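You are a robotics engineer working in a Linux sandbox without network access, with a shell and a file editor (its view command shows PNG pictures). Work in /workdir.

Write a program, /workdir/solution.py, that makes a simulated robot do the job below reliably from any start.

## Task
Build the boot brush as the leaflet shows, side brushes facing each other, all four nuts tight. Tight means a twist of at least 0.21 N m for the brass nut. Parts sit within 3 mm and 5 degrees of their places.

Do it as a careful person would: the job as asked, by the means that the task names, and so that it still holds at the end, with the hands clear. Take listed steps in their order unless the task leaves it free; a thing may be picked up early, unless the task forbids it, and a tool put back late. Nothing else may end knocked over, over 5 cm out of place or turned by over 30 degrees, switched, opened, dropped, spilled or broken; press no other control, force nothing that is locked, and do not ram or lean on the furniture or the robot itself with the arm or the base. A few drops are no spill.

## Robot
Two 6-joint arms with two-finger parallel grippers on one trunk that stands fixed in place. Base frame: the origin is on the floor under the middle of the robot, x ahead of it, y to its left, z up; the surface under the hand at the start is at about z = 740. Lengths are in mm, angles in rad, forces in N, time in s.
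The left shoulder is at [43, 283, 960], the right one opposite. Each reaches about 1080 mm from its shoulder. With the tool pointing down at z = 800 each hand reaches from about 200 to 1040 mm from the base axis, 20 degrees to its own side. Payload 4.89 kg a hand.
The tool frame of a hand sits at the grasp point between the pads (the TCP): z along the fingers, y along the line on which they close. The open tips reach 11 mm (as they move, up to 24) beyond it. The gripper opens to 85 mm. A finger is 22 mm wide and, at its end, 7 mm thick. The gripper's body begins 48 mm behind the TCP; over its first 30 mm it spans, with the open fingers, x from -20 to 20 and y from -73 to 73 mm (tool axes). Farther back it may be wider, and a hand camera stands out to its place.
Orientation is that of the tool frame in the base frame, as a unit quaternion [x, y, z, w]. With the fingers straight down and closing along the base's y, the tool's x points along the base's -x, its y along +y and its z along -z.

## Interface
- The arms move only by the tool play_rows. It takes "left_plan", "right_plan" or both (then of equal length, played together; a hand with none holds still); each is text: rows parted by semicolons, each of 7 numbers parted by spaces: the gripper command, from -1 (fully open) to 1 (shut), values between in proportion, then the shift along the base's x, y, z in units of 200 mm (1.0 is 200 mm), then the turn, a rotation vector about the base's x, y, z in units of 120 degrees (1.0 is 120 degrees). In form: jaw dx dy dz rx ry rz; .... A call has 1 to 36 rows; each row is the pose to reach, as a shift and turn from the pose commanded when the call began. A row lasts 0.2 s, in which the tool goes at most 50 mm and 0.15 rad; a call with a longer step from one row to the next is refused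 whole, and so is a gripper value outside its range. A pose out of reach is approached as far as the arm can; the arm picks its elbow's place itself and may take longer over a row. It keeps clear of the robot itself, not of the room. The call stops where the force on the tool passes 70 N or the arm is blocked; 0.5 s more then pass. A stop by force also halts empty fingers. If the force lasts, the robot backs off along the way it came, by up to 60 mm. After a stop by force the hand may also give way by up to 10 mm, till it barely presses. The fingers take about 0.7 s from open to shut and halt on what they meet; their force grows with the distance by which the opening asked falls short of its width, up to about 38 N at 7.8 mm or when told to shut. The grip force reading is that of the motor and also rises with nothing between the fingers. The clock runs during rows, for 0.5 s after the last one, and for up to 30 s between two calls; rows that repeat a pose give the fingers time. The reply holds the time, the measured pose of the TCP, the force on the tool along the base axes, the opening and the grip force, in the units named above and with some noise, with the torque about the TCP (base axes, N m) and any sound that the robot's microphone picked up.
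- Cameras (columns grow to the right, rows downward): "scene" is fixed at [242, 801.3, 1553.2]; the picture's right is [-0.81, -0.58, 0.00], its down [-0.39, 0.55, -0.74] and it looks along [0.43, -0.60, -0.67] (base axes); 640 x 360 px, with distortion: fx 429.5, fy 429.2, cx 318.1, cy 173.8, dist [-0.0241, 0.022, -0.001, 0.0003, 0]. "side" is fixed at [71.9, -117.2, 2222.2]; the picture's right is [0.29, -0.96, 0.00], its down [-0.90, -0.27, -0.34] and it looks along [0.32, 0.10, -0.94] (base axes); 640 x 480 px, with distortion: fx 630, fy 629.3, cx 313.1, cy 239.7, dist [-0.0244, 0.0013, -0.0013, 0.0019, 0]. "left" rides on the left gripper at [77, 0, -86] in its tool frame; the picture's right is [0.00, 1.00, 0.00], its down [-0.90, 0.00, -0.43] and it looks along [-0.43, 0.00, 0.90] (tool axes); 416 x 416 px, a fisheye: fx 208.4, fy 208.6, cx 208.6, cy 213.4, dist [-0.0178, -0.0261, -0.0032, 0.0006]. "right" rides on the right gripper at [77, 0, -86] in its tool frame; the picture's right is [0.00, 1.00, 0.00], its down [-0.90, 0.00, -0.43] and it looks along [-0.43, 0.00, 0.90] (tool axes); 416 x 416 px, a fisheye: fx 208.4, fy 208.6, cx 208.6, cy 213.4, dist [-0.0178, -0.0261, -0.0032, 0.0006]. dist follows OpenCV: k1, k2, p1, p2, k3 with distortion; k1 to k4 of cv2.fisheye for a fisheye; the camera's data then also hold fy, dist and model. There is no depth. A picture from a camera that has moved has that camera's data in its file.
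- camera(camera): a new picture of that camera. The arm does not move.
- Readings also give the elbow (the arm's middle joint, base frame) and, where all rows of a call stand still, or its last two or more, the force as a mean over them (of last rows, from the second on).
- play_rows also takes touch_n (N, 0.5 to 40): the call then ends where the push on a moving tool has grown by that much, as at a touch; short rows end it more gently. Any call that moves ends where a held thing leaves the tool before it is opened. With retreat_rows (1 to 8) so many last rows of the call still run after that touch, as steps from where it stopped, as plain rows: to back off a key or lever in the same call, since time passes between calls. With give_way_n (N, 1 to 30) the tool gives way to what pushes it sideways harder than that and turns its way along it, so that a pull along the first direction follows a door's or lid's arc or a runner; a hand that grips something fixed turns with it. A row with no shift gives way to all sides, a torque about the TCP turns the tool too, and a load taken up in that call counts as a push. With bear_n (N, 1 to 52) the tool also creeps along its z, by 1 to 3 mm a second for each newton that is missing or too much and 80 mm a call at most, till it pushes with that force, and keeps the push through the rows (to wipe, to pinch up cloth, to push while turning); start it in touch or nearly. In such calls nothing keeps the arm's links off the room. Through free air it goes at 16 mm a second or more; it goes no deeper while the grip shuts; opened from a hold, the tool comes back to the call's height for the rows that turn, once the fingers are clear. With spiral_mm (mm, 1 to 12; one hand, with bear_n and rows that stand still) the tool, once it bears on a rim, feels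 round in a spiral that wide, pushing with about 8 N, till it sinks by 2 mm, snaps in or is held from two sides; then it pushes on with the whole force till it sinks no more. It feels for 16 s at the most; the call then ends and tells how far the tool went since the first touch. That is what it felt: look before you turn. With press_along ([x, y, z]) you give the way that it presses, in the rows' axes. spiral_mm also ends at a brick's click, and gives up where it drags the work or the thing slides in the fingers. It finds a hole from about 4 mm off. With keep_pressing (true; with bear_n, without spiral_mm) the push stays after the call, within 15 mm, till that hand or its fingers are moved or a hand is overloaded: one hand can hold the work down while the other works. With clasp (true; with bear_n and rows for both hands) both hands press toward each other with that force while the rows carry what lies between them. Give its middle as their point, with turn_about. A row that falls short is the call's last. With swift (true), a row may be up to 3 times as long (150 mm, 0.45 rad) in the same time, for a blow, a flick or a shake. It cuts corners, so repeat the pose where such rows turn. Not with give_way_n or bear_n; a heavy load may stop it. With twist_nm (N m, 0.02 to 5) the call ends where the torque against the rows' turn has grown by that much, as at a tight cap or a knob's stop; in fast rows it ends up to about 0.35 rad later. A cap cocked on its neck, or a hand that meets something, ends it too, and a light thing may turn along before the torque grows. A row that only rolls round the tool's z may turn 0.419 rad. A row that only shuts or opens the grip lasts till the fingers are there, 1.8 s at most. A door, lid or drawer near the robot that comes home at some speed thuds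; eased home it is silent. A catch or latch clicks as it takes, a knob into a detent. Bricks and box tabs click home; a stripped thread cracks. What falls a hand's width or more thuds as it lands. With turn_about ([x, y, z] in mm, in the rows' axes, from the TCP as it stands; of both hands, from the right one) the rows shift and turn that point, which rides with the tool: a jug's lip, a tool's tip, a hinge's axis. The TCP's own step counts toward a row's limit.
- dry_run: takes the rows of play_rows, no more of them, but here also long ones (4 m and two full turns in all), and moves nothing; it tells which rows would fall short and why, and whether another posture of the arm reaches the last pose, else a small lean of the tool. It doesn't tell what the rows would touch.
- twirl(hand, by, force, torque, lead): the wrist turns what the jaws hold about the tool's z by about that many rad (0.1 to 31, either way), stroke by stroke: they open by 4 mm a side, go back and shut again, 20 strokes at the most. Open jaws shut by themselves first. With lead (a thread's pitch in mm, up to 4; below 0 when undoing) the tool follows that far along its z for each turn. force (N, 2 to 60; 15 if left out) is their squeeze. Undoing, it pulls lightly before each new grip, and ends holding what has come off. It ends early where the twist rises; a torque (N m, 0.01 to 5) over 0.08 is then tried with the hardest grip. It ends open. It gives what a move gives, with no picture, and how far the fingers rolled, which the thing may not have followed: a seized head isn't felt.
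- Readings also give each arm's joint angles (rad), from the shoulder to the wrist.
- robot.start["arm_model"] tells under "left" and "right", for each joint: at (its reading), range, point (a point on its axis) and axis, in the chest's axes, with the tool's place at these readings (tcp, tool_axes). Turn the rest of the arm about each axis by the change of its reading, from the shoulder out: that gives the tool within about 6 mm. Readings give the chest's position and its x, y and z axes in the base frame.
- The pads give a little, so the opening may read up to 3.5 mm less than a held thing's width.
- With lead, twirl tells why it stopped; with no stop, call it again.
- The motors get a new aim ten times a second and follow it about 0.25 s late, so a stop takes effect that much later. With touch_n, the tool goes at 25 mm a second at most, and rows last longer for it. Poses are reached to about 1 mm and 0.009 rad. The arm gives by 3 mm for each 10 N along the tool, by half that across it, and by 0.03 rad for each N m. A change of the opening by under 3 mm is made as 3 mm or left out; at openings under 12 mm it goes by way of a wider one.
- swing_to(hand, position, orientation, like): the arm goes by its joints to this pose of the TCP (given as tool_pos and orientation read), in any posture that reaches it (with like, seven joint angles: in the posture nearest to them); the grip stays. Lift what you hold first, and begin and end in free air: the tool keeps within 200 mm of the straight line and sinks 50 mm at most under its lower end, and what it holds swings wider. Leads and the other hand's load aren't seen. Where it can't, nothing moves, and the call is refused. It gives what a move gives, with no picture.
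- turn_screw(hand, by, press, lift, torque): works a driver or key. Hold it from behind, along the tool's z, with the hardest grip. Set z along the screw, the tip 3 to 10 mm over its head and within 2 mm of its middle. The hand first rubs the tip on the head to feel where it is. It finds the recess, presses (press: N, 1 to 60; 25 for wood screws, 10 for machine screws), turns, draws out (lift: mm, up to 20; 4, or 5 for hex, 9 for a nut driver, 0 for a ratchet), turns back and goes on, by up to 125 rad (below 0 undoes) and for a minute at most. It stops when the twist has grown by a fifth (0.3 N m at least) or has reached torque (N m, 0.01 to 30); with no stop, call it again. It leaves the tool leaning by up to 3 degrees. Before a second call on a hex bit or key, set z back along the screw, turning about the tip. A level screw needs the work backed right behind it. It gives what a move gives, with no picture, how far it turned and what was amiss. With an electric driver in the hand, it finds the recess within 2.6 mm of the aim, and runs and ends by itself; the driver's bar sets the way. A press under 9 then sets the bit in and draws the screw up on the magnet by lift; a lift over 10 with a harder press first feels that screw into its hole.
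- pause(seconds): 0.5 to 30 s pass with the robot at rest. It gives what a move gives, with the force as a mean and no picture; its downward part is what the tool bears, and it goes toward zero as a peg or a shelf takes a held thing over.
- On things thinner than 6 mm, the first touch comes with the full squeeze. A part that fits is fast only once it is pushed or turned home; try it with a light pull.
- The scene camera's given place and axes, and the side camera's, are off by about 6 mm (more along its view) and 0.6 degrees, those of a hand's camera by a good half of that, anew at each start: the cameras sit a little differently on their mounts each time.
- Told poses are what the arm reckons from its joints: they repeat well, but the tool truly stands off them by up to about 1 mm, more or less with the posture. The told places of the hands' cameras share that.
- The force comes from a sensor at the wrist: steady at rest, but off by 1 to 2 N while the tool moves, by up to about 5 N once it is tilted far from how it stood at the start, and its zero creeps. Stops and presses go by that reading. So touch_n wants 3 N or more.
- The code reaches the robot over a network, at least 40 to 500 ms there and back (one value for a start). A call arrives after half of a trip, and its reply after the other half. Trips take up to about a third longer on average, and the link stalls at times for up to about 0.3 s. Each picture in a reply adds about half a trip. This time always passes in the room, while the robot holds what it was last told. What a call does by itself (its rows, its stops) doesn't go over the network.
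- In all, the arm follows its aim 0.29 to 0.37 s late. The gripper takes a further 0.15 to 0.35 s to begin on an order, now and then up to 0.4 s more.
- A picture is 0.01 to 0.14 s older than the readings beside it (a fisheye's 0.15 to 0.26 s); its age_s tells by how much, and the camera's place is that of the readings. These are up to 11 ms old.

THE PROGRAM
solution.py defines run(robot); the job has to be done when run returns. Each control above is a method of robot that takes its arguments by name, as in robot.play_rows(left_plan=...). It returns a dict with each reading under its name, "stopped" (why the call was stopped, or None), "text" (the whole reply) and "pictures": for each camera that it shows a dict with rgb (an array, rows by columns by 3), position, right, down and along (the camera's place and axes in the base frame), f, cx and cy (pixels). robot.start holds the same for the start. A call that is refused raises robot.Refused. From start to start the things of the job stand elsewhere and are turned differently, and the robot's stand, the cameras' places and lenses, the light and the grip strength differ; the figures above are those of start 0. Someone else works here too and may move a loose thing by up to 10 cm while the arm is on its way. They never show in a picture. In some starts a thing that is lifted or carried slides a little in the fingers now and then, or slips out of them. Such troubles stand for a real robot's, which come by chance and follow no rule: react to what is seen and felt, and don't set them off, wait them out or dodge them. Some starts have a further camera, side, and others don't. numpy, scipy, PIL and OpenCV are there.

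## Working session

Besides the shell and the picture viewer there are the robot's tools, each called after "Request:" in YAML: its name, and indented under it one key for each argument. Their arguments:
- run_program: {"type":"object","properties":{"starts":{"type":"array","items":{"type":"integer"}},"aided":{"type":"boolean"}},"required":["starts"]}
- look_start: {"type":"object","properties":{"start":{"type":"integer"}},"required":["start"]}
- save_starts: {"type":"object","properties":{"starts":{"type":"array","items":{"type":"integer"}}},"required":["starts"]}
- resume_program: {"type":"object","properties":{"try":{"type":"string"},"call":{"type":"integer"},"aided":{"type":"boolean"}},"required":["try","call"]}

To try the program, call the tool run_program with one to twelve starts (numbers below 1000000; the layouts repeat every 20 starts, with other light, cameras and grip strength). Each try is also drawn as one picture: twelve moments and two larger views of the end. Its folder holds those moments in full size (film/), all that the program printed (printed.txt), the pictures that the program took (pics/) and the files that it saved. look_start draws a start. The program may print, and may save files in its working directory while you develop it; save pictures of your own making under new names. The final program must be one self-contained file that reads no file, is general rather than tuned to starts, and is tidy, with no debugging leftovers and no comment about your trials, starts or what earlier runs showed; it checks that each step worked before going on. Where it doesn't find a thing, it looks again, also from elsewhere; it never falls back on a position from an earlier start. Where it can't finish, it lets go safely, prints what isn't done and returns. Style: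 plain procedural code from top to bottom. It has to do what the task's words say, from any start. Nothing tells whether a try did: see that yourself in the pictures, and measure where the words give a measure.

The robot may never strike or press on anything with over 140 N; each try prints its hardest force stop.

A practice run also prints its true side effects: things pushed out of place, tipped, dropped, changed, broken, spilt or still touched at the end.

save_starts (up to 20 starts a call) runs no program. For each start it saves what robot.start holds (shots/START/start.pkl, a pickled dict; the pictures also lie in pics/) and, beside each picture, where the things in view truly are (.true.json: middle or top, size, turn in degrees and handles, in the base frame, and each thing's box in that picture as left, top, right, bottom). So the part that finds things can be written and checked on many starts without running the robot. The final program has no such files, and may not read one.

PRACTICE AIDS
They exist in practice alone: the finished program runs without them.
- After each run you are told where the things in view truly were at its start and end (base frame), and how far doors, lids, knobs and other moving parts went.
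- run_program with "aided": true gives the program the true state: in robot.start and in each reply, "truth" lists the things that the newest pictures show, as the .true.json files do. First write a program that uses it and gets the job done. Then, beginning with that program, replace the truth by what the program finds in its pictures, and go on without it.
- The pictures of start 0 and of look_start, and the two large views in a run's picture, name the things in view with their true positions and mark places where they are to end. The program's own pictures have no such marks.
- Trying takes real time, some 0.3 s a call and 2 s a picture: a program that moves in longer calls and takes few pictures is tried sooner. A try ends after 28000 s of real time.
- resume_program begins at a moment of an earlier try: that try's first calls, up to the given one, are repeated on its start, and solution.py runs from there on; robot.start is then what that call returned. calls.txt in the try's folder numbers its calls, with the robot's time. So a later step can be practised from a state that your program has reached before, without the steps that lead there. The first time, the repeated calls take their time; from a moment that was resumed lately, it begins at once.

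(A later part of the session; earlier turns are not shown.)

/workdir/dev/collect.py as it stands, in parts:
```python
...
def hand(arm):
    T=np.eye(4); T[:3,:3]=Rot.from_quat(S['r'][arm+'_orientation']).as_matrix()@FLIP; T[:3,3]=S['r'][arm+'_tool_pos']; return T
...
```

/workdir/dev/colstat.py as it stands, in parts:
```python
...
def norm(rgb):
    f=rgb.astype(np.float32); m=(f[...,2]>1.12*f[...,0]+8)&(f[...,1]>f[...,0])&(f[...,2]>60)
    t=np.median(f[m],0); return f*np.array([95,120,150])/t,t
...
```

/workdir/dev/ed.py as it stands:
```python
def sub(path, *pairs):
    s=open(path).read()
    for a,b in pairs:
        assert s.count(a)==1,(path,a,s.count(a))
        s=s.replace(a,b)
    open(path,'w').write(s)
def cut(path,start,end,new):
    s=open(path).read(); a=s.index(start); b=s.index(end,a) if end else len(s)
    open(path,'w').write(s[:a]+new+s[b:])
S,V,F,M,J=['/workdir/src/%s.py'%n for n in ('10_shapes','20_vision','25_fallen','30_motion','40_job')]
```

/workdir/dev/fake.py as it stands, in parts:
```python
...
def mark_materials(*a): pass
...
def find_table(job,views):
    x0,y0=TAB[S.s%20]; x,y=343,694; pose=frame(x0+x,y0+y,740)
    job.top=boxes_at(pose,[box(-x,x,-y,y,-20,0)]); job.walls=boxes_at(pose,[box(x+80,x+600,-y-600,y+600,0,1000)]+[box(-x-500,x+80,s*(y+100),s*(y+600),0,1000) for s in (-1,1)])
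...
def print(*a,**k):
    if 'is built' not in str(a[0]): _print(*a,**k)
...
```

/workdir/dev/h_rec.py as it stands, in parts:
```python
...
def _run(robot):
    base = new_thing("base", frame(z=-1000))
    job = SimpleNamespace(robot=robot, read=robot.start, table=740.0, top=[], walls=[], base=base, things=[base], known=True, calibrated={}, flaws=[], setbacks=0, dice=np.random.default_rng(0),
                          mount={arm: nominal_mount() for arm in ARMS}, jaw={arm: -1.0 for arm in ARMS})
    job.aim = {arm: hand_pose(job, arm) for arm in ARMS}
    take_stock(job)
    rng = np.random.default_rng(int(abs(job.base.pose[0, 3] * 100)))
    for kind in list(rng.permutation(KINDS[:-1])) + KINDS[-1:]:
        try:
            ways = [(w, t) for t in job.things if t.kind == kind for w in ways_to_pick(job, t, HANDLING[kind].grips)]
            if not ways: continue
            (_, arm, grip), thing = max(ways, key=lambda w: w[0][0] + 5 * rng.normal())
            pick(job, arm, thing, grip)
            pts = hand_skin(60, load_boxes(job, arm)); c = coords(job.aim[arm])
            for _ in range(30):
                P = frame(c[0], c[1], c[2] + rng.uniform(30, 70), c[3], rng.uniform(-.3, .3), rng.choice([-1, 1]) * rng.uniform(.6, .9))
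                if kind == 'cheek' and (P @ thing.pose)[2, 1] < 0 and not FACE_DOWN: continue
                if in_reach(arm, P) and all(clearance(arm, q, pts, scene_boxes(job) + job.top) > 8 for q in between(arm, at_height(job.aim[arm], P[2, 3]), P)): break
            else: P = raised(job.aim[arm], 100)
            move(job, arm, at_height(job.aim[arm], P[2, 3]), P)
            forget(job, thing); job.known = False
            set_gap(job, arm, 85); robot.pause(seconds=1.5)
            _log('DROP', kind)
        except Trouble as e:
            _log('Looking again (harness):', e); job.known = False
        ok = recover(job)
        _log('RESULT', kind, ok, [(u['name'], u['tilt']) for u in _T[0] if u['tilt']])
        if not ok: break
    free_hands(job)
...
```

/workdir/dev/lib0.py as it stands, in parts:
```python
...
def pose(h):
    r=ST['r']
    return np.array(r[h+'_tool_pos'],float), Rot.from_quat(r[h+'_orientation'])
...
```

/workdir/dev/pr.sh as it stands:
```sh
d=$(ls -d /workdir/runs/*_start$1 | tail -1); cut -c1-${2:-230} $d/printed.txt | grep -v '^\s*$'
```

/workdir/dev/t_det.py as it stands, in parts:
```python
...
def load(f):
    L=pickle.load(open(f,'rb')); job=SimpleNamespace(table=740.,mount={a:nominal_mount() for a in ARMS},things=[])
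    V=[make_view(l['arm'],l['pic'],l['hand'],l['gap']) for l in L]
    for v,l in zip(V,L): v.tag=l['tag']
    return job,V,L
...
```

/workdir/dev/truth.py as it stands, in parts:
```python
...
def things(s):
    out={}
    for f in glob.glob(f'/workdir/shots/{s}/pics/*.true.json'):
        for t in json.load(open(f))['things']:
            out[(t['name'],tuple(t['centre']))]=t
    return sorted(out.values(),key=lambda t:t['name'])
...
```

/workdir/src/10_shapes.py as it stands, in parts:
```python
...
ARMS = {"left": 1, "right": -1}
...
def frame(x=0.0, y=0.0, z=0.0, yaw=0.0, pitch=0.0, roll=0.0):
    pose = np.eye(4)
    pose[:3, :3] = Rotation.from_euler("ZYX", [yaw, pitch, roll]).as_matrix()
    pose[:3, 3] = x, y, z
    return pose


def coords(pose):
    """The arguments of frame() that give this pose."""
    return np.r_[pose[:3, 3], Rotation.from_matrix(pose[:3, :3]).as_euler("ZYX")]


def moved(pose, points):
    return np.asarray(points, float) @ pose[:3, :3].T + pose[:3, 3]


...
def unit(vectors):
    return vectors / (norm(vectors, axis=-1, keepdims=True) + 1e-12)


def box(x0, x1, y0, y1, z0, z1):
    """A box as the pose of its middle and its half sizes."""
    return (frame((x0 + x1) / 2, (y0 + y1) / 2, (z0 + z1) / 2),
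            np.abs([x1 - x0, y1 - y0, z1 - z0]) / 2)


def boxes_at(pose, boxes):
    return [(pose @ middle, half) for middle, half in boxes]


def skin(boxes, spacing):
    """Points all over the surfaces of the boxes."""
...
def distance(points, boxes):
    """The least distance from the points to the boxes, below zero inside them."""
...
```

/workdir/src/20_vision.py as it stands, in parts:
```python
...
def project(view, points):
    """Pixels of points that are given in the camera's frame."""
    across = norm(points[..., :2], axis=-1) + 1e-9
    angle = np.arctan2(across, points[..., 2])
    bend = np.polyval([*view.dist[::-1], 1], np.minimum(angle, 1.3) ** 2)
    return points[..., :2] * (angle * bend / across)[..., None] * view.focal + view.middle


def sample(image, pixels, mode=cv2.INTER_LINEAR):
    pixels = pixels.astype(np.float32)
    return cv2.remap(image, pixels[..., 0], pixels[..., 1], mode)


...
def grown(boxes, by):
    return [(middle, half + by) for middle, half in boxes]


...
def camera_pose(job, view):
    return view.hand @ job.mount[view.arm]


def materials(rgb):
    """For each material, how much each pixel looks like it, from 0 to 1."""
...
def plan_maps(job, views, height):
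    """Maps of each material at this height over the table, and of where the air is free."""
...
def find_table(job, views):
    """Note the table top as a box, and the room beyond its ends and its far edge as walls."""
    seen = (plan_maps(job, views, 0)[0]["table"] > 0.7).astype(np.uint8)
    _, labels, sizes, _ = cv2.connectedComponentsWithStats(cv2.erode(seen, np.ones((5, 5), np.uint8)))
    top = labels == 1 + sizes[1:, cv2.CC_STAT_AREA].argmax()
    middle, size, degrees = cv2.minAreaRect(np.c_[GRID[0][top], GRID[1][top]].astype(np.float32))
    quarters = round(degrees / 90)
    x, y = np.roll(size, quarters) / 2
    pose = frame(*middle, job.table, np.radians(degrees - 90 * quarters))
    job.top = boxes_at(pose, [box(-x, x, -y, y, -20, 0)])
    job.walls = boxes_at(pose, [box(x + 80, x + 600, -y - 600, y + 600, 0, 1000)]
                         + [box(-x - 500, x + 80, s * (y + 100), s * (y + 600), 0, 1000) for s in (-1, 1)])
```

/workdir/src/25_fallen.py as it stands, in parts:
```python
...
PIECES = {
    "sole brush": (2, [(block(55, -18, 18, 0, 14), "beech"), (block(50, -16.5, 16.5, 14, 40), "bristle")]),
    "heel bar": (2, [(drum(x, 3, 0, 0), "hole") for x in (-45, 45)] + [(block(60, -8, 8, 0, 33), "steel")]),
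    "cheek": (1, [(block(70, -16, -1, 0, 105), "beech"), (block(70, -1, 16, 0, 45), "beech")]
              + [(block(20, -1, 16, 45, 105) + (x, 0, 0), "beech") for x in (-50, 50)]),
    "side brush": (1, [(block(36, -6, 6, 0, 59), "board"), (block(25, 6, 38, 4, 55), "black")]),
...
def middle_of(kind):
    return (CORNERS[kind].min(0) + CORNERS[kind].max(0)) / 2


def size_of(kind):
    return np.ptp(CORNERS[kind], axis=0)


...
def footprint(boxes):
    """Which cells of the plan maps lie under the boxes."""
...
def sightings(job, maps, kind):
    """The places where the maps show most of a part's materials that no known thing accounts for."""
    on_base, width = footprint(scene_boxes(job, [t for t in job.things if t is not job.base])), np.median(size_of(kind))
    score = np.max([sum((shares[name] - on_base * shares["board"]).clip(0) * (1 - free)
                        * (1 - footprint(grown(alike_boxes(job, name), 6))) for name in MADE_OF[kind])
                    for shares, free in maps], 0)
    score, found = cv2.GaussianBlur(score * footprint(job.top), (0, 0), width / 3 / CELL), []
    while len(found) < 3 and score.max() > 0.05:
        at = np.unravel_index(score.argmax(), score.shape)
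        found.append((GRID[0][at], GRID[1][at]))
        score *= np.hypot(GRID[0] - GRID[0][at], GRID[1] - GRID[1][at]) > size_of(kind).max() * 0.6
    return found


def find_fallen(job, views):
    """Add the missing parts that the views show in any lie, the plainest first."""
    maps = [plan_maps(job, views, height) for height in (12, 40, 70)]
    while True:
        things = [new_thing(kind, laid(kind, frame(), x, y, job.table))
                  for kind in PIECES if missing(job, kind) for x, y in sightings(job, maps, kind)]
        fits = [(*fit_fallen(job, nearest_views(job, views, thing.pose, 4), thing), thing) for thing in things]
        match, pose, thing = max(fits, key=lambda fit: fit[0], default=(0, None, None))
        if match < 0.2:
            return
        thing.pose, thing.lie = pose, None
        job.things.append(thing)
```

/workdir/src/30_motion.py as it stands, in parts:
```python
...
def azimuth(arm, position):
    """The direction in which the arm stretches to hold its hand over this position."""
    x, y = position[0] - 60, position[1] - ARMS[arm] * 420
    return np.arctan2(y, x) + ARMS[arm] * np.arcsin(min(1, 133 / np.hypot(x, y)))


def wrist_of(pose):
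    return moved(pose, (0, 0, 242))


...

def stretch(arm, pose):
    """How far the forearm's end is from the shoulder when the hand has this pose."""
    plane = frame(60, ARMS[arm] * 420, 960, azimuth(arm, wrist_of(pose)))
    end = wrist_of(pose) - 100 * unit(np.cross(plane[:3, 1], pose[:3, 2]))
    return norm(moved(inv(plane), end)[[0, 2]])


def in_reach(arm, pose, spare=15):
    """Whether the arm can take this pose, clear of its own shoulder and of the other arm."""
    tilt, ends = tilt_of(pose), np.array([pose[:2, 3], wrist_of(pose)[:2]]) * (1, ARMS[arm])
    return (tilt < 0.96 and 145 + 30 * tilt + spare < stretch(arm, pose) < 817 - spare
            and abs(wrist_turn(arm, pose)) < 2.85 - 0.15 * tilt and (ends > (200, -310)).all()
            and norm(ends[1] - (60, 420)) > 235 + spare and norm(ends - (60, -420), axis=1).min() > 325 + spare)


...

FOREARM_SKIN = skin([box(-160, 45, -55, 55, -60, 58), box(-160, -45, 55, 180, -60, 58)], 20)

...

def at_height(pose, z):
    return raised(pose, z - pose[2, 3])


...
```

```bash
cd /workdir; cat > dev/rec.sh <<'EOF'
for s in "$@"; do echo "== $s"; sh /workdir/dev/pr.sh $s 2000 | awk '/DROP/{p=1} p' | grep -v "  fit \|  true \| base \|found \[\]\|  held\|STOCK\|extra call" | sed -E 's/v \[[0-9, ]*\] //; s/ +/ /g; s/\. / /g; s/\.\]/]/g; s/ brush//g; s/upside down/UD/g; s/on (one|the other) end/end/; s/; the commanded.*//' | cut -c1-${W:-170}; done
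EOF
sh dev/rec.sh 22 23 24 25
```

```text
== 22
[ 158] DROP nut
[ 208] fallen nut m 1.29 [ 525 -178 747] upright lean 0 z 0 true [ 0 0 -0] tilt 0
[ 208] fallen nut m 1.29 [ 524 -179 747] upright lean 0 z 0 true [ 1 1 -0] tilt 0
[ 208] fallen nut m 1.29 [ 525 -179 747] upright lean 0 z 0 true [ 0 1 -0] tilt 0
[ 240] fallen nut m 1.29 [ 525 -179 747] upright lean 0 z 0 true [ 0 1 -0] tilt 0
[ 240] LIE nut upright
[ 240] RESULT nut True []
[ 240] PICK left heel bar upright [346 301] grip [ 0 0 32] w 16 tilt 0 merit 0.0
[ 278] DROP heel bar
[ 328] fallen heel bar m 0.00 [374 766 757] upright lean 0 z 0 true [ -68 -456 -9] tilt 90
[ 328] fallen heel bar m 0.00 [306 765 757] upright lean 0 z 0 true [ 0 -455 -9] tilt 90
[ 328] fallen heel bar m 0.00 [641 766 757] upright lean 0 z 0 true [-335 -456 -9] tilt 90
[ 375] fallen heel bar m 2.27 [307 310 748] face up lean 0 z 0 true [-1 -0 -0] tilt 90
[ 375] fallen heel bar m 0.00 [907 777 757] upright lean 0 z 0 true [-601 -467 -9] tilt 90
[ 375] fallen heel bar m 0.00 [350 774 757] upright lean 0 z 0 true [ -44 -464 -9] tilt 90
[ 408] fallen heel bar m 2.12 [307 310 748] face up lean 0 z 0 true [-1 0 -0] tilt 90
[ 408] LIE heel bar face up
[ 408] PICK left heel bar face up [323 307] grip [-37 19 16] w 33.0 tilt 45 merit -3.6
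[ 448] lower set_down left 4.4 calls 2
[ 452] SET DOWN heel bar end [830 384]
[ 468] fallen heel bar m 0.37 [830 400 800] end lean 0 z 0 true [-0 -1 -0] tilt 90
[ 468] LIE heel bar end
[ 468] PICK left heel bar end [830 384] grip [-29 0 41] w 16.0 tilt 53 merit -1.1
[ 509] lower set_down left 5.2 calls 2
[ 512] SET DOWN heel bar upright [830 400]
[ 528] fallen heel bar m 0.90 [831 399 757] upright lean 0 z 0 true [-0 -0 0] tilt 0
[ 528] LIE heel bar upright
[ 528] RESULT heel bar True []
[ 528] PICK left sole upright [435 323] grip [ 8 0 28] w 36 tilt 0 merit 0.0
[ 561] DROP sole
[ 612] fallen sole m 1.23 [445 344 758] face up lean 0 z 0 true [ 0 1 -0] tilt 94
[ 612] fallen sole m 0.00 [767 833 760] upright lean 0 z 0 true [-322 -488 -2] tilt 94
[ 612] fallen sole m 0.00 [922 105 760] upright lean 0 z 0 true [-392 173 -0] tilt 0
[ 648] fallen sole m 1.41 [445 344 758] face up lean 0 z 0 true [-0 1 -0] tilt 94
[ 648] LIE sole face up
[ 648] PICK left sole face up [428 335] grip [20 23 20] w 40.0 tilt 37 merit -0.6
[ 685] lower set_down left 6.2 calls 2
[ 689] SET DOWN sole end [338 360]
[ 714] fallen sole m 1.08 [365 350 794] end lean 7 z 0 true [ 1 -1 0] tilt 97
[ 714] LIE sole end
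[ 714] PICK left sole end [349 361] grip [-25 0 46] w 34.6 tilt 45 merit -0.7
[ 759] lower set_down left 2.4 calls 2
[ 763] SET DOWN sole upright [355 425]
[ 790] fallen sole m 1.31 [355 426 760] upright lean 0 z 0 true [-0 1 -0] tilt 0
[ 790] LIE sole upright
[ 790] RESULT sole True []
[ 790] PICK right side upright [ 353 -239] grip [ 0 0 61] w 72 tilt 0 merit 0.0
[ 828] DROP side
[ 880] fallen side m 0.62 [ 404 -348 773] upright lean 8 z 1 true [ 1 -0 2] tilt 170
[ 880] fallen side m 0.00 [922 110 770] upright lean 0 z 0 true [-250 -365 -1] tilt 0
[ 880] fallen side m 0.00 [203 -6 770] upright lean 0 z 0 true [ 202 -342 5] tilt 170
[ 913] fallen side m 0.93 [ 404 -348 774] UD lean 7 z 3 true [ 1 -0 1] tilt 170
[ 913] LIE side propped
[ 913] PICK right side propped [ 387 -339] grip [ 0 16 41] w 44.0 tilt 7 merit 4.7
[ 950] lower set_down left 3.4 calls 2
[ 953] SET DOWN side upright [ 622 -111]
[ 977] fallen side m 1.05 [ 630 -124 770] upright lean 0 z 0 true [-0 -0 -1] tilt 180
[ 977] LIE side upright
[ 977] RESULT side True [('side', 180)]
[ 977] PICK right cheek upright [ 474 -111] grip [ 0 -8 99] w 15 tilt 0 merit 0.0
[1011] DROP cheek
[1061] lost nut upright [ 526.01 -180.98]
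[1061] fallen cheek m 2.05 [ 507 -144 756] face down lean 0 z 0 true [ 1 0 -0] tilt 90
[1061] fallen cheek m 1.96 [ 508 -144 756] face down lean 0 z 0 true [ 0 -0 -0] tilt 90
[1061] fallen cheek m 1.90 [ 509 -145 756] face up lean 0 z 0 true [-1 1 -0] tilt 90
[1061] fallen nut m 1.31 [ 542 -228 747] upright lean 0 z 0 true [-0 0 -0] tilt 0
[1061] fallen nut m 1.30 [ 542 -228 747] upright lean 0 z 0 true [-0 1 -0] tilt 0
[1061] fallen nut m 1.32 [ 541 -228 747] upright lean 0 z 0 true [ 1 1 -0] tilt 0
[1061] fallen nut m 1.31 [ 542 -228 747] upright lean 0 z 0 true [-0 0 -0] tilt 0
[1061] fallen nut m 1.30 [ 542 -228 747] upright lean 0 z 0 true [-0 1 -0] tilt 0
[1061] fallen nut m 1.32 [ 541 -228 747] upright lean 0 z 0 true [ 1 1 -0] tilt 0
[1102] fallen cheek m 2.15 [ 507 -144 756] face up lean 0 z 0 true [ 1 0 -0] tilt 90
[1102] LIE cheek face up
[1132] fallen nut m 1.26 [ 541 -228 747] upright lean 0 z 0 true [ 1 1 -0] tilt 0
[1132] LIE nut upright
[1132] PICK right cheek face up [493 -94] grip [-50 25 84] w 40.0 tilt 45 merit -5.3
[1186] lower set_down left 4.6 calls 2
[1189] SET DOWN cheek upright [ 405 -150]
[1213] fallen cheek m 1.13 [ 404 -150 793] upright lean 0 z 0 true [-0 0 -1] tilt 0
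[1213] LIE cheek upright
[1213] RESULT cheek True [('side', 180)]
== 23
[ 156] DROP heel bar
[ 203] fallen heel bar m 0.00 [ 976 -275 757] upright lean 0 z 0 true [-247 765 0] tilt 0
[ 203] fallen heel bar m 0.00 [ 970 -340 757] upright lean 0 z 0 true [-242 830 0] tilt 0
[ 203] fallen heel bar m 0.00 [ 970 -428 757] upright lean 0 z 0 true [-242 918 0] tilt 0
[ 248] fallen heel bar m 0.00 [348 818 757] upright lean 0 z 0 true [ 382 -328 0] tilt 0
[ 248] fallen heel bar m 0.00 [955 818 757] upright lean 0 z 0 true [-226 -328 0] tilt 0
[ 248] fallen heel bar m 0.00 [ 976 -342 757] upright lean 0 z 0 true [-246 832 0] tilt 0
[ 297] fallen heel bar m 0.00 [348 818 757] upright lean 0 z 0 true [ 382 -328 0] tilt 0
[ 297] fallen heel bar m 0.00 [955 818 757] upright lean 0 z 0 true [-226 -328 0] tilt 0
[ 297] fallen heel bar m 0.00 [ 976 -342 757] upright lean 0 z 0 true [-246 832 0] tilt 0
[ 297] RESULT heel bar False []
== 24
[ 136] DROP sole
[ 182] fallen sole m 1.29 [293 158 760] upright lean 0 z 0 true [-1 -1 0] tilt 0
[ 182] fallen sole m 0.00 [767 784 760] upright lean 0 z 0 true [-330 -427 0] tilt 0
[ 182] fallen sole m 1.32 [293 158 760] upright lean 0 z 0 true [-1 -1 0] tilt 0
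[ 216] fallen sole m 1.36 [291 157 760] upright lean 0 z 0 true [ 1 -0 0] tilt 0
[ 216] LIE sole upright
[ 216] RESULT sole True []
[ 216] PICK right nut upright [ 662 -238] grip [ 0 0 26] w 30 tilt 0 merit 0.0
[ 250] DROP nut
[ 295] fallen nut m 1.15 [ 712 -231 747] upright lean 0 z 0 true [ 3 -0 0] tilt 180
[ 295] fallen nut m 1.15 [ 713 -231 747] upright lean 0 z 0 true [2 0 0] tilt 180
[ 295] fallen nut m 1.17 [ 712 -231 747] upright lean 0 z 0 true [ 3 -0 0] tilt 180
[ 318] fallen nut m 1.08 [ 715 -231 747] UD lean 0 z 0 true [-0 -0 0] tilt 180
[ 318] LIE nut UD
[ 318] PICK left nut UD [ 715 -231] grip [-13 0 -12] w 30.0 tilt 53 merit -3.0
[ 341] STOP call 181 [-0.1, 2.2, 0.4] [-0.7, -0.1, -0.9] stopped in row 8 (left hand): the arm was blocked
[ 343] Looking again: the left hand did not get through: stopped in row 8 (left hand): the arm was blocked
[ 390] lost nut None [ 715.16 -230.58]
[ 390] fallen nut m 1.15 [ 712 -230 747] upright lean 0 z 0 true [ 3 -1 0] tilt 180
[ 390] fallen nut m 1.15 [ 713 -231 747] upright lean 0 z 0 true [2 0 0] tilt 180
[ 390] fallen nut m 1.17 [ 713 -231 747] upright lean 0 z 0 true [2 0 0] tilt 180
[ 413] fallen nut m 1.08 [ 715 -231 747] UD lean 0 z 0 true [ 0 -0 0] tilt 180
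[ 413] LIE nut UD
[ 413] PICK left nut UD [ 715 -231] grip [-13 0 -12] w 30.0 tilt 53 merit -3.0
[ 434] STOP call 226 [-0.3, 0.9, 0.6] [-0.4, 0.2, -0.6] stopped in row 8 (left hand): the arm was blocked (forearm on something outside)
[ 436] Looking again: the left hand did not get through: stopped in row 8 (left hand): the arm was blocked (forearm on something outside)
[ 483] lost nut None [ 714.82 -230.83]
[ 483] fallen nut m 1.13 [ 714 -231 747] UD lean 0 z 0 true [1 0 0] tilt 180
[ 483] fallen nut m 1.13 [ 714 -231 747] UD lean 0 z 0 true [1 0 0] tilt 180
[ 483] fallen nut m 1.16 [ 714 -232 747] UD lean 0 z 0 true [1 1 0] tilt 180
[ 506] fallen nut m 1.09 [ 715 -231 747] UD lean 0 z 0 true [ 0 -0 0] tilt 180
[ 506] LIE nut UD
[ 506] PICK right nut UD [ 715 -231] grip [ -2 2 -12] w 30.0 tilt 0 merit 2.9
[ 548] lower set_down left 4.9 calls 2
[ 551] SET DOWN nut UD [ 355 -575]
[ 570] fallen nut m 1.19 [ 354 -574 747] UD lean 0 z 0 true [-0 0 0] tilt 180
[ 570] LIE nut UD
[ 570] PICK right nut UD [ 354 -574] grip [ 13 -0 -12] w 30.0 tilt 53 merit -3.0
[ 612] lower set_down left 4.9 calls 2
[ 615] SET DOWN nut end [ 826 -431]
[ 625] Looking again: the right hand did not get through: out of reach
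[ 629] Looking again: the right hand did not get through: out of reach
[ 638] Looking again: the right hand did not get through: out of reach
[ 674] lost nut None [ 824.9 -441.04]
[ 674] fallen nut m 0.82 [ 833 -426 755] face up lean 0 z 0 true [0 0 0] tilt 90
[ 674] fallen nut m 0.80 [ 834 -427 755] face up lean 0 z 0 true [-1 1 0] tilt 90
[ 674] fallen nut m 0.85 [ 833 -426 755] face up lean 0 z 0 true [0 0 0] tilt 90
[ 687] STOP call 354 [0.5, 0.7, 0.2] [-0.6, -0.3, -1.0] stopped in row 5 (right hand): the force on the tool passed its limit at 75 N (the readings are from after the sto
[ 689] Looking again: the right hand did not get through: stopped in row 5 (right hand): the force on the tool passed its limit at 75 N (the readings are from after the s
[ 717] Looking again: the right hand did not get through: out of reach
[ 717] RESULT nut False [('brass nut', 90)]
== 25
[ 173] DROP side
[ 233] fallen side m 1.01 [ 533 -416 762] face up lean 0 z 0 true [ 0 -0 -0] tilt 90
[ 233] fallen side m 1.05 [ 533 -416 762] face up lean 0 z 0 true [ 0 -0 -0] tilt 90
[ 233] fallen side m 1.03 [ 533 -417 762] face up lean 0 z 0 true [ 0 1 -0] tilt 90
[ 269] fallen side m 1.14 [ 533 -417 762] face up lean 0 z 0 true [-0 1 -0] tilt 90
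[ 269] LIE side face up
[ 269] PICK right side face up [ 508 -401] grip [ 0 16 44] w 72.0 tilt 37 merit -5.0
[ 316] lower set_down left 5.4 calls 2
[ 320] SET DOWN side upright [ 894 -292]
[ 340] fallen side m 0.99 [ 881 -300 770] upright lean 0 z 0 true [-0 -0 -1] tilt 0
[ 340] LIE side upright
[ 340] RESULT side True []
[ 340] PICK left nut upright [425 -68] grip [ 0 0 26] w 30 tilt 0 merit 0.0
[ 380] Looking again (harness): the fingers did not close on the nut
[ 432] lost nut None [425.25 -68.82]
[ 432] fallen nut m 1.14 [391 23 747] upright lean 0 z 0 true [-0 -1 -0] tilt 0
[ 432] fallen nut m 1.14 [391 23 747] upright lean 0 z 0 true [-0 -1 -0] tilt 0
[ 432] fallen nut m 1.14 [392 23 747] upright lean 0 z 0 true [-1 -1 -0] tilt 0
[ 471] fallen nut m 1.26 [392 22 747] upright lean 0 z 0 true [-1 -0 -0] tilt 0
[ 471] LIE nut upright
[ 471] RESULT nut True []
[ 471] PICK right sole upright [407 171] grip [-8 0 28] w 36 tilt 0 merit 0.0
[ 512] DROP sole
[ 573] fallen sole m 0.44 [617 565 822] face up lean 0 z 64 true [ -61 -230 -62] tilt 0
[ 573] fallen sole m 1.23 [393 142 760] upright lean 0 z 0 true [ 0 -0 -0] tilt 0
[ 573] fallen sole m 0.47 [612 565 799] upright lean 31 z 12 true [ -56 -230 -39] tilt 0
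[ 614] fallen sole m 1.32 [392 141 760] upright lean 0 z 0 true [ 1 1 -0] tilt 0
[ 614] LIE sole upright
[ 614] RESULT sole True []
[ 614] PICK left heel bar upright [559 452] grip [ 0 0 32] w 16 tilt 0 merit 0.0
[ 646] DROP heel bar
[ 704] fallen heel bar m 0.00 [374 765 757] upright lean 0 z 0 true [ 155 -365 0] tilt 180
[ 704] fallen heel bar m 0.00 [1013 497 757] upright lean 0 z 0 true [-484 -97 0] tilt 180
[ 704] fallen heel bar m 0.00 [1016 440 757] upright lean 0 z 0 true [-486 -40 0] tilt 180
[ 756] fallen heel bar m 0.00 [1020 656 757] upright lean 0 z 0 true [-492 -256 0] tilt 180
[ 756] fallen heel bar m 0.00 [1020 583 757] upright lean 0 z 0 true [-492 -183 0] tilt 180
[ 756] fallen heel bar m 0.00 [1023 -396 757] upright lean 0 z 0 true [-494 796 0] tilt 180
[ 811] lost sole upright [555.94 334.48]
[ 811] fallen sole m 1.26 [555 336 760] upright lean 0 z 0 true [ 1 -2 -0] tilt 0
[ 811] fallen sole m 0.00 [1011 -331 859] end lean 0 z 64 true [-618 473 -99] tilt 0
[ 811] fallen sole m 0.32 [625 564 784] upright lean 0 z 24 true [ -69 -230 -24] tilt 0
[ 811] fallen heel bar m 0.00 [1020 656 757] upright lean 0 z 0 true [-492 -256 0] tilt 180
[ 811] fallen heel bar m 0.00 [1020 583 757] upright lean 0 z 0 true [-492 -183 0] tilt 180
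[ 811] fallen heel bar m 0.00 [1023 -396 757] upright lean 0 z 0 true [-494 796 0] tilt 180
[ 811] fallen heel bar m 0.00 [1020 656 757] upright lean 0 z 0 true [-492 -256 0] tilt 180
[ 811] fallen heel bar m 0.00 [1020 583 757] upright lean 0 z 0 true [-492 -183 0] tilt 180
[ 811] fallen heel bar m 0.00 [1023 -396 757] upright lean 0 z 0 true [-494 796 0] tilt 180
[ 861] fallen sole m 1.39 [556 336 760] upright lean 0 z 0 true [ 0 -2 -0] tilt 0
[ 861] LIE sole upright
[ 861] RESULT heel bar False [('heel bar', 180)]
```

```bash
cd /workdir; sed -n '312,327p;350,358p' runs/019_start24/calls.txt | cut -c1-260; grep STOP runs/019_start24/printed.txt | cut -c1-600; cat dev/h_dry.py
```

```text
312 613.2 s play_rows
313 614.8 s play_rows
314 616.3 s play_rows
315 621.0 s play_rows
316 625.1 s play_rows
317 626.0 s play_rows
318 629.0 s play_rows
319 629.9 s play_rows
320 630.7 s play_rows
321 631.6 s play_rows
322 636.2 s play_rows
323 637.5 s play_rows
324 638.4 s play_rows
325 639.2 s play_rows
326 640.5 s play_rows
327 642.5 s play_rows
350 673.5 s play_rows
351 673.6 s camera
352 682.6 s play_rows
353 687.4 s play_rows
354 688.8 s play_rows
355 689.7 s play_rows
356 690.7 s play_rows
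357 691.6 s play_rows
358 696.2 s play_rows
[ 341]   STOP call 181 [-0.1, 2.2, 0.4] [-0.7, -0.1, -0.9] stopped in row 8 (left hand): the arm was blocked; the commanded pose is now the measured one [702.2, -231.7, 872.4] [370.0, -499.4, 1054.7]
[ 434]   STOP call 226 [-0.3, 0.9, 0.6] [-0.4, 0.2, -0.6] stopped in row 8 (left hand): the arm was blocked (forearm on something outside); the commanded pose is now the measured one [702.5, -232.5, 874.7] [370.0, -499.2, 1054.6]
[ 687]   STOP call 354 [0.5, 0.7, 0.2] [-0.6, -0.3, -1.0] stopped in row 5 (right hand): the force on the tool passed its limit at 75 N (the readings are from after the stop); the commanded pose is now the measured one [369.3, 499.8, 1055.2] [887.1, -384.0, 1031.4]


def dry(job, arm, poses):
    aim, rows = job.aim[arm], []
    for pose in poses:
        turn = Rotation.from_matrix(pose[:3, :3] @ aim[:3, :3].T).as_rotvec() / (2 * np.pi / 3)
        rows.append(" ".join(f"{v:.5f}" for v in (job.jaw[arm], *(pose - aim)[:3, 3] / 200, *turn)))
    return job.robot.dry_run(**{arm + "_plan": ";".join(rows)})
def run(robot):
    import pickle
    base = new_thing("base", frame(z=-1000))
    job = SimpleNamespace(robot=robot, read=robot.start, table=740.0, top=[], walls=[], base=base, things=[base], known=False, calibrated={}, flaws=[],
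                          mount={arm: nominal_mount() for arm in ARMS}, jaw={arm: -1.0 for arm in ARMS})
    job.aim = {arm: hand_pose(job, arm) for arm in ARMS}
    park(job, 'right'); travel(job, 'left', frame(520, 250, 1000))
    rng = np.random.default_rng(0); out = []
    while len(out) < 900:
        near = len(out) < 350
        x, y, z = (rng.uniform(170, 400), rng.uniform(-310, 650), rng.uniform(770, 1100)) if near else (rng.uniform(260, 900), rng.uniform(-310, 650), rng.uniform(765, 1000))
        P = frame(x, y, z, rng.uniform(-3.2, 3.2), 0 if near else rng.choice([-1, 1]) * rng.uniform(.5, 1.1), 0)
        if not (100 < stretch('left', P) < 830 and abs(wrist_turn('left', P)) < 2.8): continue
        way = between('left', job.aim['left'], P, 45); way = way[len(way) // 8::max(1, len(way) // 8)][:10] + [P]
        try: r = dry(job, 'left', way)
        except robot.Refused as e: r = dict(text='REFUSED ' + str(e))
        out.append((P, len(way), {k: v for k, v in r.items() if k != 'pictures'}))
    pickle.dump(out, open('dry.pkl', 'wb'))
    print(out[0][2])
```

View /workdir/runs/019_start24/film.png

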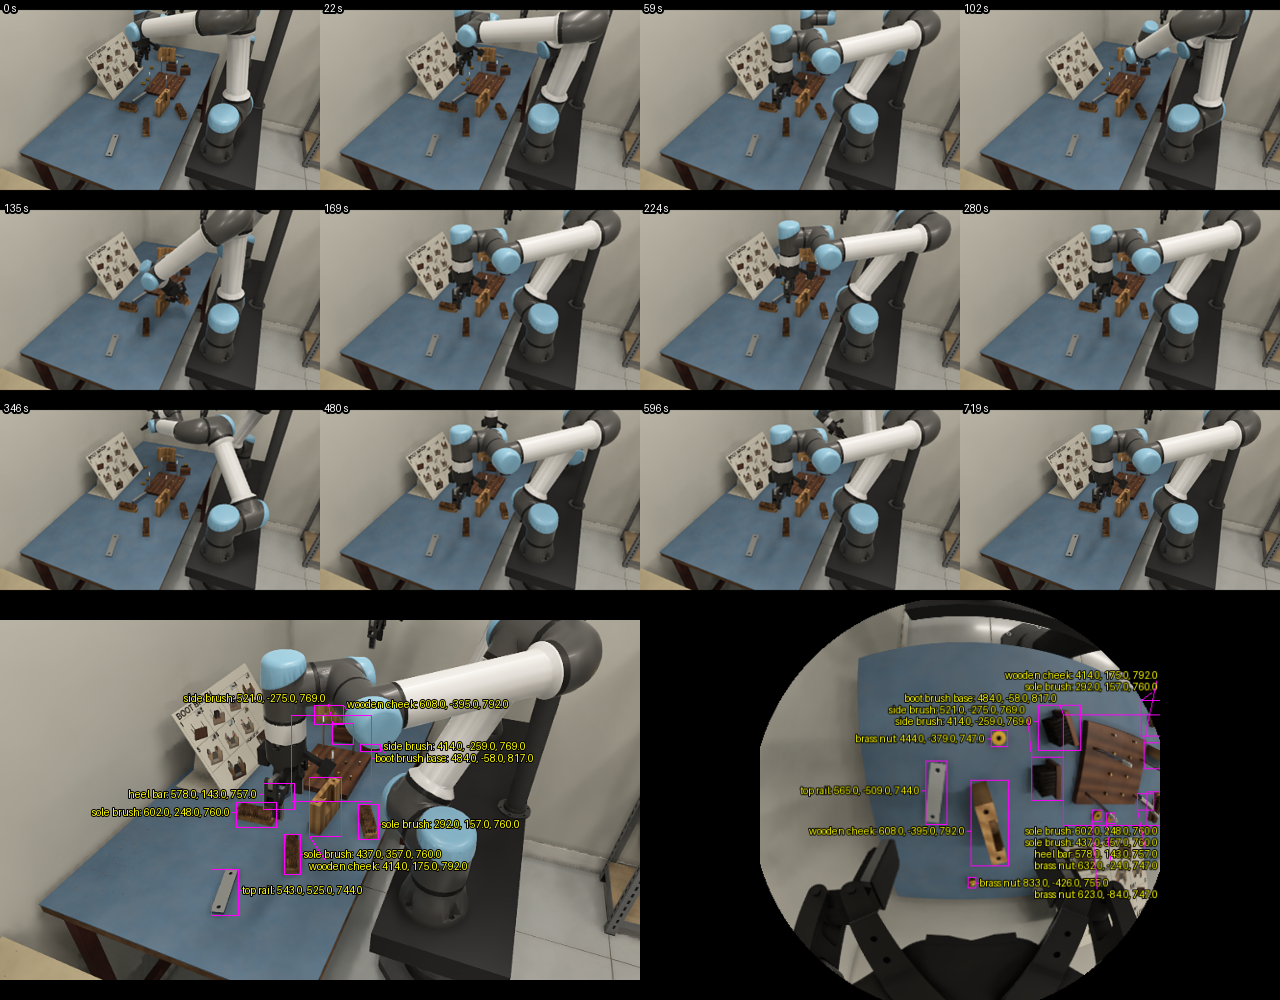

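```bash
cd /workdir; cat > dev/q.py <<'EOF'
import sys,pickle,glob,warnings,copy,time; warnings.simplefilter('ignore')
for _f in sorted(glob.glob('/workdir/src/*.py')): exec(open(_f).read())
np.set_printoptions(suppress=True,precision=1,linewidth=200)
def loadrun(d):
    L=pickle.load(open('/workdir/runs/'+d+'/log.pkl','rb')); job=SimpleNamespace(table=740.,mount=L['mount'],things=L['things'],walls=[],top=L.get('top',[]),setbacks=0,dice=np.random.default_rng(0))
    job.base=job.things[0]
    for v in L['views']: v.rgb=v.rgb.astype(np.float32)
    return job,L['views']
def img(v,scale=1.5,crop=None,gain=1):
    im=np.clip(v.rgb*gain,0,255).astype(np.uint8)
    if crop: im=im[crop[1]:crop[3],crop[0]:crop[2]]
    return cv2.resize(im,None,fx=scale,fy=scale,interpolation=cv2.INTER_CUBIC)
def sheet(ims,cols,out='/workdir/dev/m.png'):
    h=max(i.shape[0] for i in ims); w=max(i.shape[1] for i in ims)
    W=np.zeros((h*((len(ims)+cols-1)//cols),w*min(cols,len(ims)),3),np.uint8)
    for k,i in enumerate(ims): W[h*(k//cols):h*(k//cols)+i.shape[0],w*(k%cols):w*(k%cols)+i.shape[1]]=i if i.ndim==3 else i[...,None]
    cv2.imwrite(out,W[...,::-1])
def c6(P): q=coords(P); q[3:]=np.degrees(q[3:]); return q.round()
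EOF
python3 - <<'EOF'
exec(open('/workdir/dev/q.py').read())
for s in (22,23,24,25):
    job,V=loadrun('019_start%d'%s); m,h=job.top[0]; print(s,c6(m),h, m[:2,3]-h[:2], m[:2,3]+h[:2])
job,V=loadrun('019_start24')
for v in V:
    if 560<v.time<720 and v.arm=='right': print(v.id,v.time,c6(v.hand))
print([ (t.kind,c6(t.pose)) for t in job.things if t.kind in('leaflet',)])
EOF
```

```text
22 [588.  80. 730.   0.   0.   0.] [342.5 695.   10. ] [ 245. -615.] [930. 775.]
23 [640. 126. 730.   0.   0.   0.] [342.5 691.2  10. ] [ 297.5 -565. ] [982.5 817.5]
24 [589.  31. 730.   0.   0.   0.] [343.7 693.7  10. ] [ 245.  -662.5] [932.5 725. ]
25 [690.  80. 730.   0.   0.   0.] [342.5 692.5  10. ] [ 347.5 -612.5] [1032.5  772.5]
98 560.7 [ 364. -505.  835.  -97.   -0.   -0.]
99 563.6 [ 380. -606.  835.  -51.   -0.    0.]
100 566.6 [ 285. -568.  835.   -5.    0.    0.]
101 570.5 [ 344. -643.  835.   80.   -0.    0.]
108 660.1 [ 470. -450. 1054.    0.    0.   -0.]
109 663.1 [ 750. -451. 1055.   -0.    0.   -0.]
110 665.6 [ 750. -270. 1055.   -0.    0.   -0.]
111 668.2 [ 730.  -91. 1055.   -0.    0.   -0.]
112 670.9 [ 470.  -90. 1055.   -0.    0.   -0.]
113 673.5 [ 470. -270. 1055.   -0.   -0.   -0.]
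[('leaflet', array([724.,  -6., 740.,  -1.,   0.,   0.]))]
```

```bash
cd /workdir; ls runs/019_start24/film | head -20; python3 - <<'EOF'
exec(open('/workdir/dev/q.py').read())
import json
job,V=loadrun('019_start24')
ims=[]
for v in (V[109],V[108],V[110]):
    im=img(v,1.2)
    for d,col in ((50,(255,0,0)),(100,(0,255,0))):
        for z in (0,740,1000):
            pts=np.array([[937+d,y,z] for y in range(-760,0,20)]); px=project(v,moved(inv(camera_pose(job,v)),pts))*1.2
            cv2.polylines(im,[px.astype(np.int32)],False,col,1)
    ims.append(im)
sheet(ims,3)
EOF
```

```text
00_0s.png
01_22s.png
02_59s.png
03_102s.png
04_135s.png
05_169s.png
06_224s.png
07_280s.png
08_346s.png
09_480s.png
10_596s.png
11_719s.png
```

View /workdir/dev/m.png

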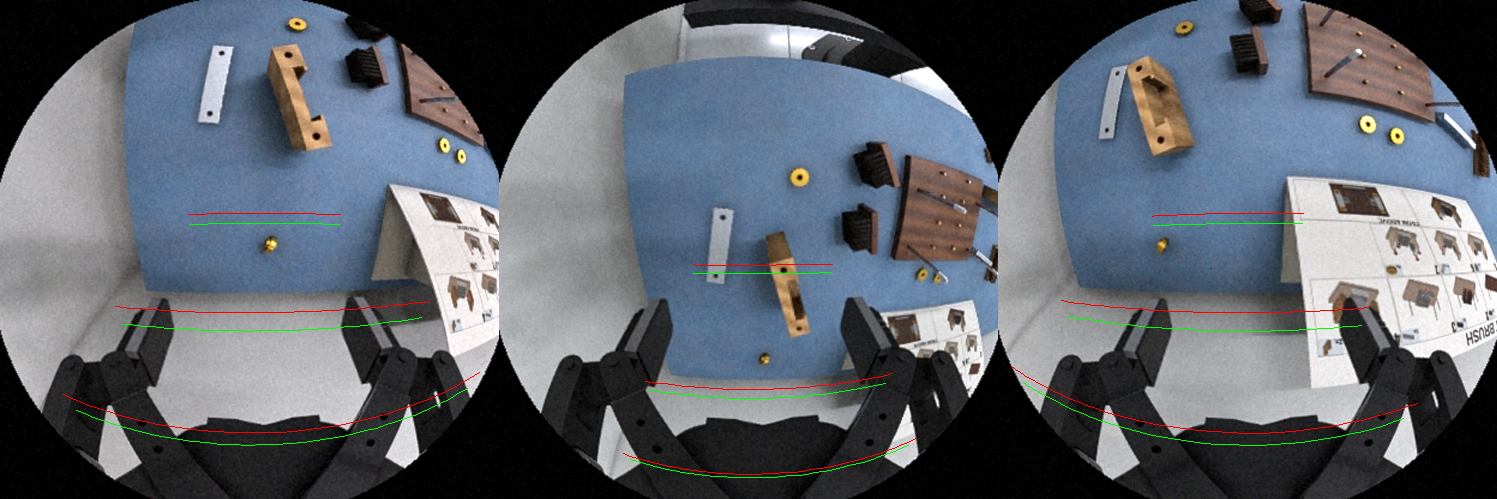

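```bash
cd /workdir; python3 - <<'EOF'
exec(open('/workdir/dev/q.py').read())
ims=[]
for s in (22,23,24,25):
    job,V=loadrun('019_start%d'%s); m,h=job.top[0]; X,Y=m[0,3]+h[0]+5,m[1,3]-h[1]-5
    vs=[v for v in V if v.arm=='right' and abs(v.hand[2,3]-1055)<3][:6]
    for v in vs: 
        g=cv2.GaussianBlur(v.rgb.mean(2),(0,0),2); v.l=cv2.Laplacian(g,-1,ksize=3); mark_materials(job,v); v.ok=cv2.erode(v.clear*(v.materials['table']<.1)*(g>90).astype(np.float32),np.ones((11,11)))
    S=np.zeros((61,61))
    for i,dx in enumerate(range(-20,163,3)):
        for j,dy in enumerate(range(-20,163,3)):
            for v in vs:
                px=project(v,moved(inv(camera_pose(job,v)),[[X+dx,Y-dy,z] for z in range(500,1100,8)]))[None]
                S[i,j]+=(sample(v.l,px)*sample(v.ok,px)).sum()
    i,j=np.unravel_index(S.argmax(),S.shape); print(s,'far',-20+3*i,'right',-20+3*j)
    ims.append(cv2.resize(np.clip(S/S.max()*255,0,255).astype(np.uint8),None,fx=4,fy=4))
sheet(ims,4)
EOF
```

```text
22 far 28 right 100
23 far 61 right 154
24 far 22 right 100
25 far 46 right 133
```

View /workdir/dev/m.png

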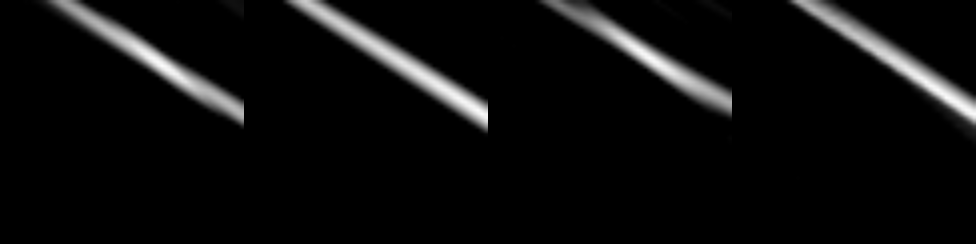

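```bash
cd /workdir; python3 - <<'EOF'
exec(open('dev/ed.py').read())
sub(V,('''    job.walls = boxes_at(pose, [box(x + 80, x + 600, -y - 600, y + 600, 0, 1000)]
                         + [box(-x - 500, x + 80, s * (y + 100), s * (y + 600), 0, 1000) for s in (-1, 1)])''',
'''    job.walls = boxes_at(pose, [box(x + 25, x + 600, -y - 600, y + 600, 0, 1000)]
                         + [box(-x - 500, x + 25, s * (y + 100), s * (y + 600), 0, 1000) for s in (-1, 1)])'''))
cut(M,"def stretch(","def in_reach(",'''UPPER_ARM, FOREARM = 425.0, 392.0


def arm_frames(arm, pose):
    """For this pose of the hand: the plane in which the arm stretches, and the wrist's frame, x away from the forearm."""
    plane = frame(60, ARMS[arm] * 420, 960, azimuth(arm, wrist_of(pose)))
    along = unit(np.cross(plane[:3, 1], pose[:3, 2]))
    wrist = np.eye(4)
    wrist[:3] = np.c_[along, plane[:3, 1], np.cross(along, plane[:3, 1]), wrist_of(pose)]
    return plane, wrist


def forearm_end(arm, pose):
    """How far out from the shoulder and how far above it the forearm ends."""
    plane, wrist = arm_frames(arm, pose)
    return moved(inv(plane) @ wrist, (-100, 0, 0))[[0, 2]]


def stretch(arm, pose):
    return norm(forearm_end(arm, pose))


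''')
sub(M,("< 817 - spare","< UPPER_ARM + FOREARM - spare"))
cut(M,"FOREARM_SKIN =","def at_height(",'''WRIST_SKIN = skin([box(-160, 45, -55, 55, -60, 58), box(-160, -45, 55, 180, -60, 58)], 15)
FOREARM_SKIN = skin([box(-FOREARM, 0, -48, 48, -48, 48), box(-FOREARM - 60, -FOREARM + 60, -200, 50, -62, 62)], 15)


def arm_skin(arm, pose):
    """Points all over the wrist, the forearm and the elbow."""
    (plane, wrist), (x, z), mirror = arm_frames(arm, pose), forearm_end(arm, pose), (1, ARMS[arm], 1)
    bend = np.arccos(np.clip((x * x + z * z + FOREARM ** 2 - UPPER_ARM ** 2) / (2 * FOREARM * np.hypot(x, z)), -1, 1))
    forearm = plane @ frame(x, 0, z, pitch=bend - np.arctan2(z, x))
    return np.r_[moved(wrist, WRIST_SKIN * mirror), moved(forearm, FOREARM_SKIN * mirror)]


def least_gap(points, obstacles, least):
    """The least distance of the points from the obstacles, if that is less than the one given."""
    low, high = points.min(0), points.max(0)
    for middle, half in obstacles:
        extent = np.abs(middle[:3, :3]) @ half + max(least, 0)
        if (middle[:3, 3] + extent > low).all() and (middle[:3, 3] - extent < high).all():
            near = points[(np.abs(points - middle[:3, 3]) < extent).all(1)]
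            if len(near):
                least = min(least, distance(near, [(middle, half)]))
    return least


def clearance(job, arm, pose, points, obstacles):
    """How far the hand's points and the arm keep from the obstacles, 40 at most."""
    return least_gap(moved(pose, points), obstacles, least_gap(arm_skin(arm, pose), obstacles + job.top, 48) - 8)


''')
import re
for f in (M,J,'dev/h_rec.py'):
    s=open(f).read(); s=s.replace("clearance(arm,","clearance(job, arm,"); open(f,'w').write(s)
sub(F,("score * footprint(job.top)","score * footprint(grown(job.top, -9))"))
EOF
cat > dev/t_sight.py <<'EOF'
exec(open('/workdir/dev/q.py').read())
def surveys(V):
    out=[];cur=[]
    for v in V:
        if abs(v.hand[2,3]-1055)<4 and abs(coords(v.hand)[3])<.02 and not v.held: cur.append(v)
        elif cur: out.append(cur); cur=[]
    return out+[cur]*bool(cur)
if __name__=='__main__':
  for d in sys.argv[1:]:
    job,V=loadrun(d); vs=surveys(V)[0][:12]; first=[v for v in V if v.held][0]; job.things=[t for t in V[first.id-1].things]; job.base=job.things[0]
    for v in vs: mark_materials(job,v)
    find_table(job,vs); maps=[plan_maps(job,vs,h) for h in HEIGHTS]; allt=list(job.things); out=[]
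    for t in allt:
        if t.kind not in PIECES: continue
        job.things=[u for u in allt if u is not t]; c=moved(t.pose,middle_of(t.kind))[:2]
        ds=[norm(c-p) for p in sightings(job,maps,t.kind)]
        if not ds or ds[0]>size_of(t.kind).max()/4: out.append((t.kind,c.round(),np.round(ds)))
    print(d,out,flush=True)
EOF
sed -i 's/for height in (12, 40, 70)\]/for height in HEIGHTS]/; s/^PATCH = /HEIGHTS = (12, 35, 70)\nPATCH = /' src/25_fallen.py; python3 dev/t_sight.py 019_start22 019_start23 019_start24 019_start25 016_start10 016_start13 016_start16 016_start18 | sed 's/array//g'
```

```text
019_start22 [('heel bar', ([346., 301.]), ([442., 444., 524.])), ('top rail', ([634., 561.]), ([318., 181.,  18.])), ('top rail', ([ 404., -315.]), ([1058., 1081., 1064.]))]
019_start23 [('sole brush', ([392., 233.]), ([566., 436.,   1.])), ('sole brush', ([418., 402.]), ([548.,   8., 268.])), ('top rail', ([ 510., -390.]), ([ 463., 1057.,  448.])), ('top rail', ([539., 458.]), ([837., 433., 968.])), ('heel bar', ([731., 448.]), ([750., 256., 819.]))]
019_start24 [('top rail', ([542., 525.]), ([299., 235., 395.])), ('heel bar', ([578., 143.]), ([621., 637., 590.])), ('top rail', ([ 565., -508.]), ([1235., 1220., 1247.]))]
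019_start25 [('sole brush', ([556., 334.]), ([260.,   1., 261.])), ('top rail', ([670., 332.]), ([365., 504., 762.])), ('heel bar', ([559., 452.]), ([443., 454., 344.])), ('sole brush', ([428., 301.]), ([338.,  10., 360.])), ('top rail', ([ 452., -178.]), ([862., 926., 576.])), ('sole brush', ([407., 171.]), ([462.,  14., 477.]))]
016_start10 [('heel bar', ([695., 310.]), ([818., 416., 354.]))]
016_start13 [('top rail', ([860., 345.]), ([276.,   2., 391.])), ('top rail', ([ 790., -375.]), ([460.,  21., 344.])), ('heel bar', ([604., 146.]), ([305., 342., 382.]))]
016_start16 [('top rail', ([572., 547.]), ([ 38., 845.,  48.])), ('heel bar', ([855., 315.]), ([505., 441.,  20.])), ('top rail', ([ 537., -331.]), ([544.,  24., 583.]))]
016_start18 [('top rail', ([ 595., -438.]), ([593., 462., 750.])), ('top rail', ([592., 537.]), ([601., 758., 466.])), ('heel bar', ([718., 392.]), ([410., 276., 571.]))]
```

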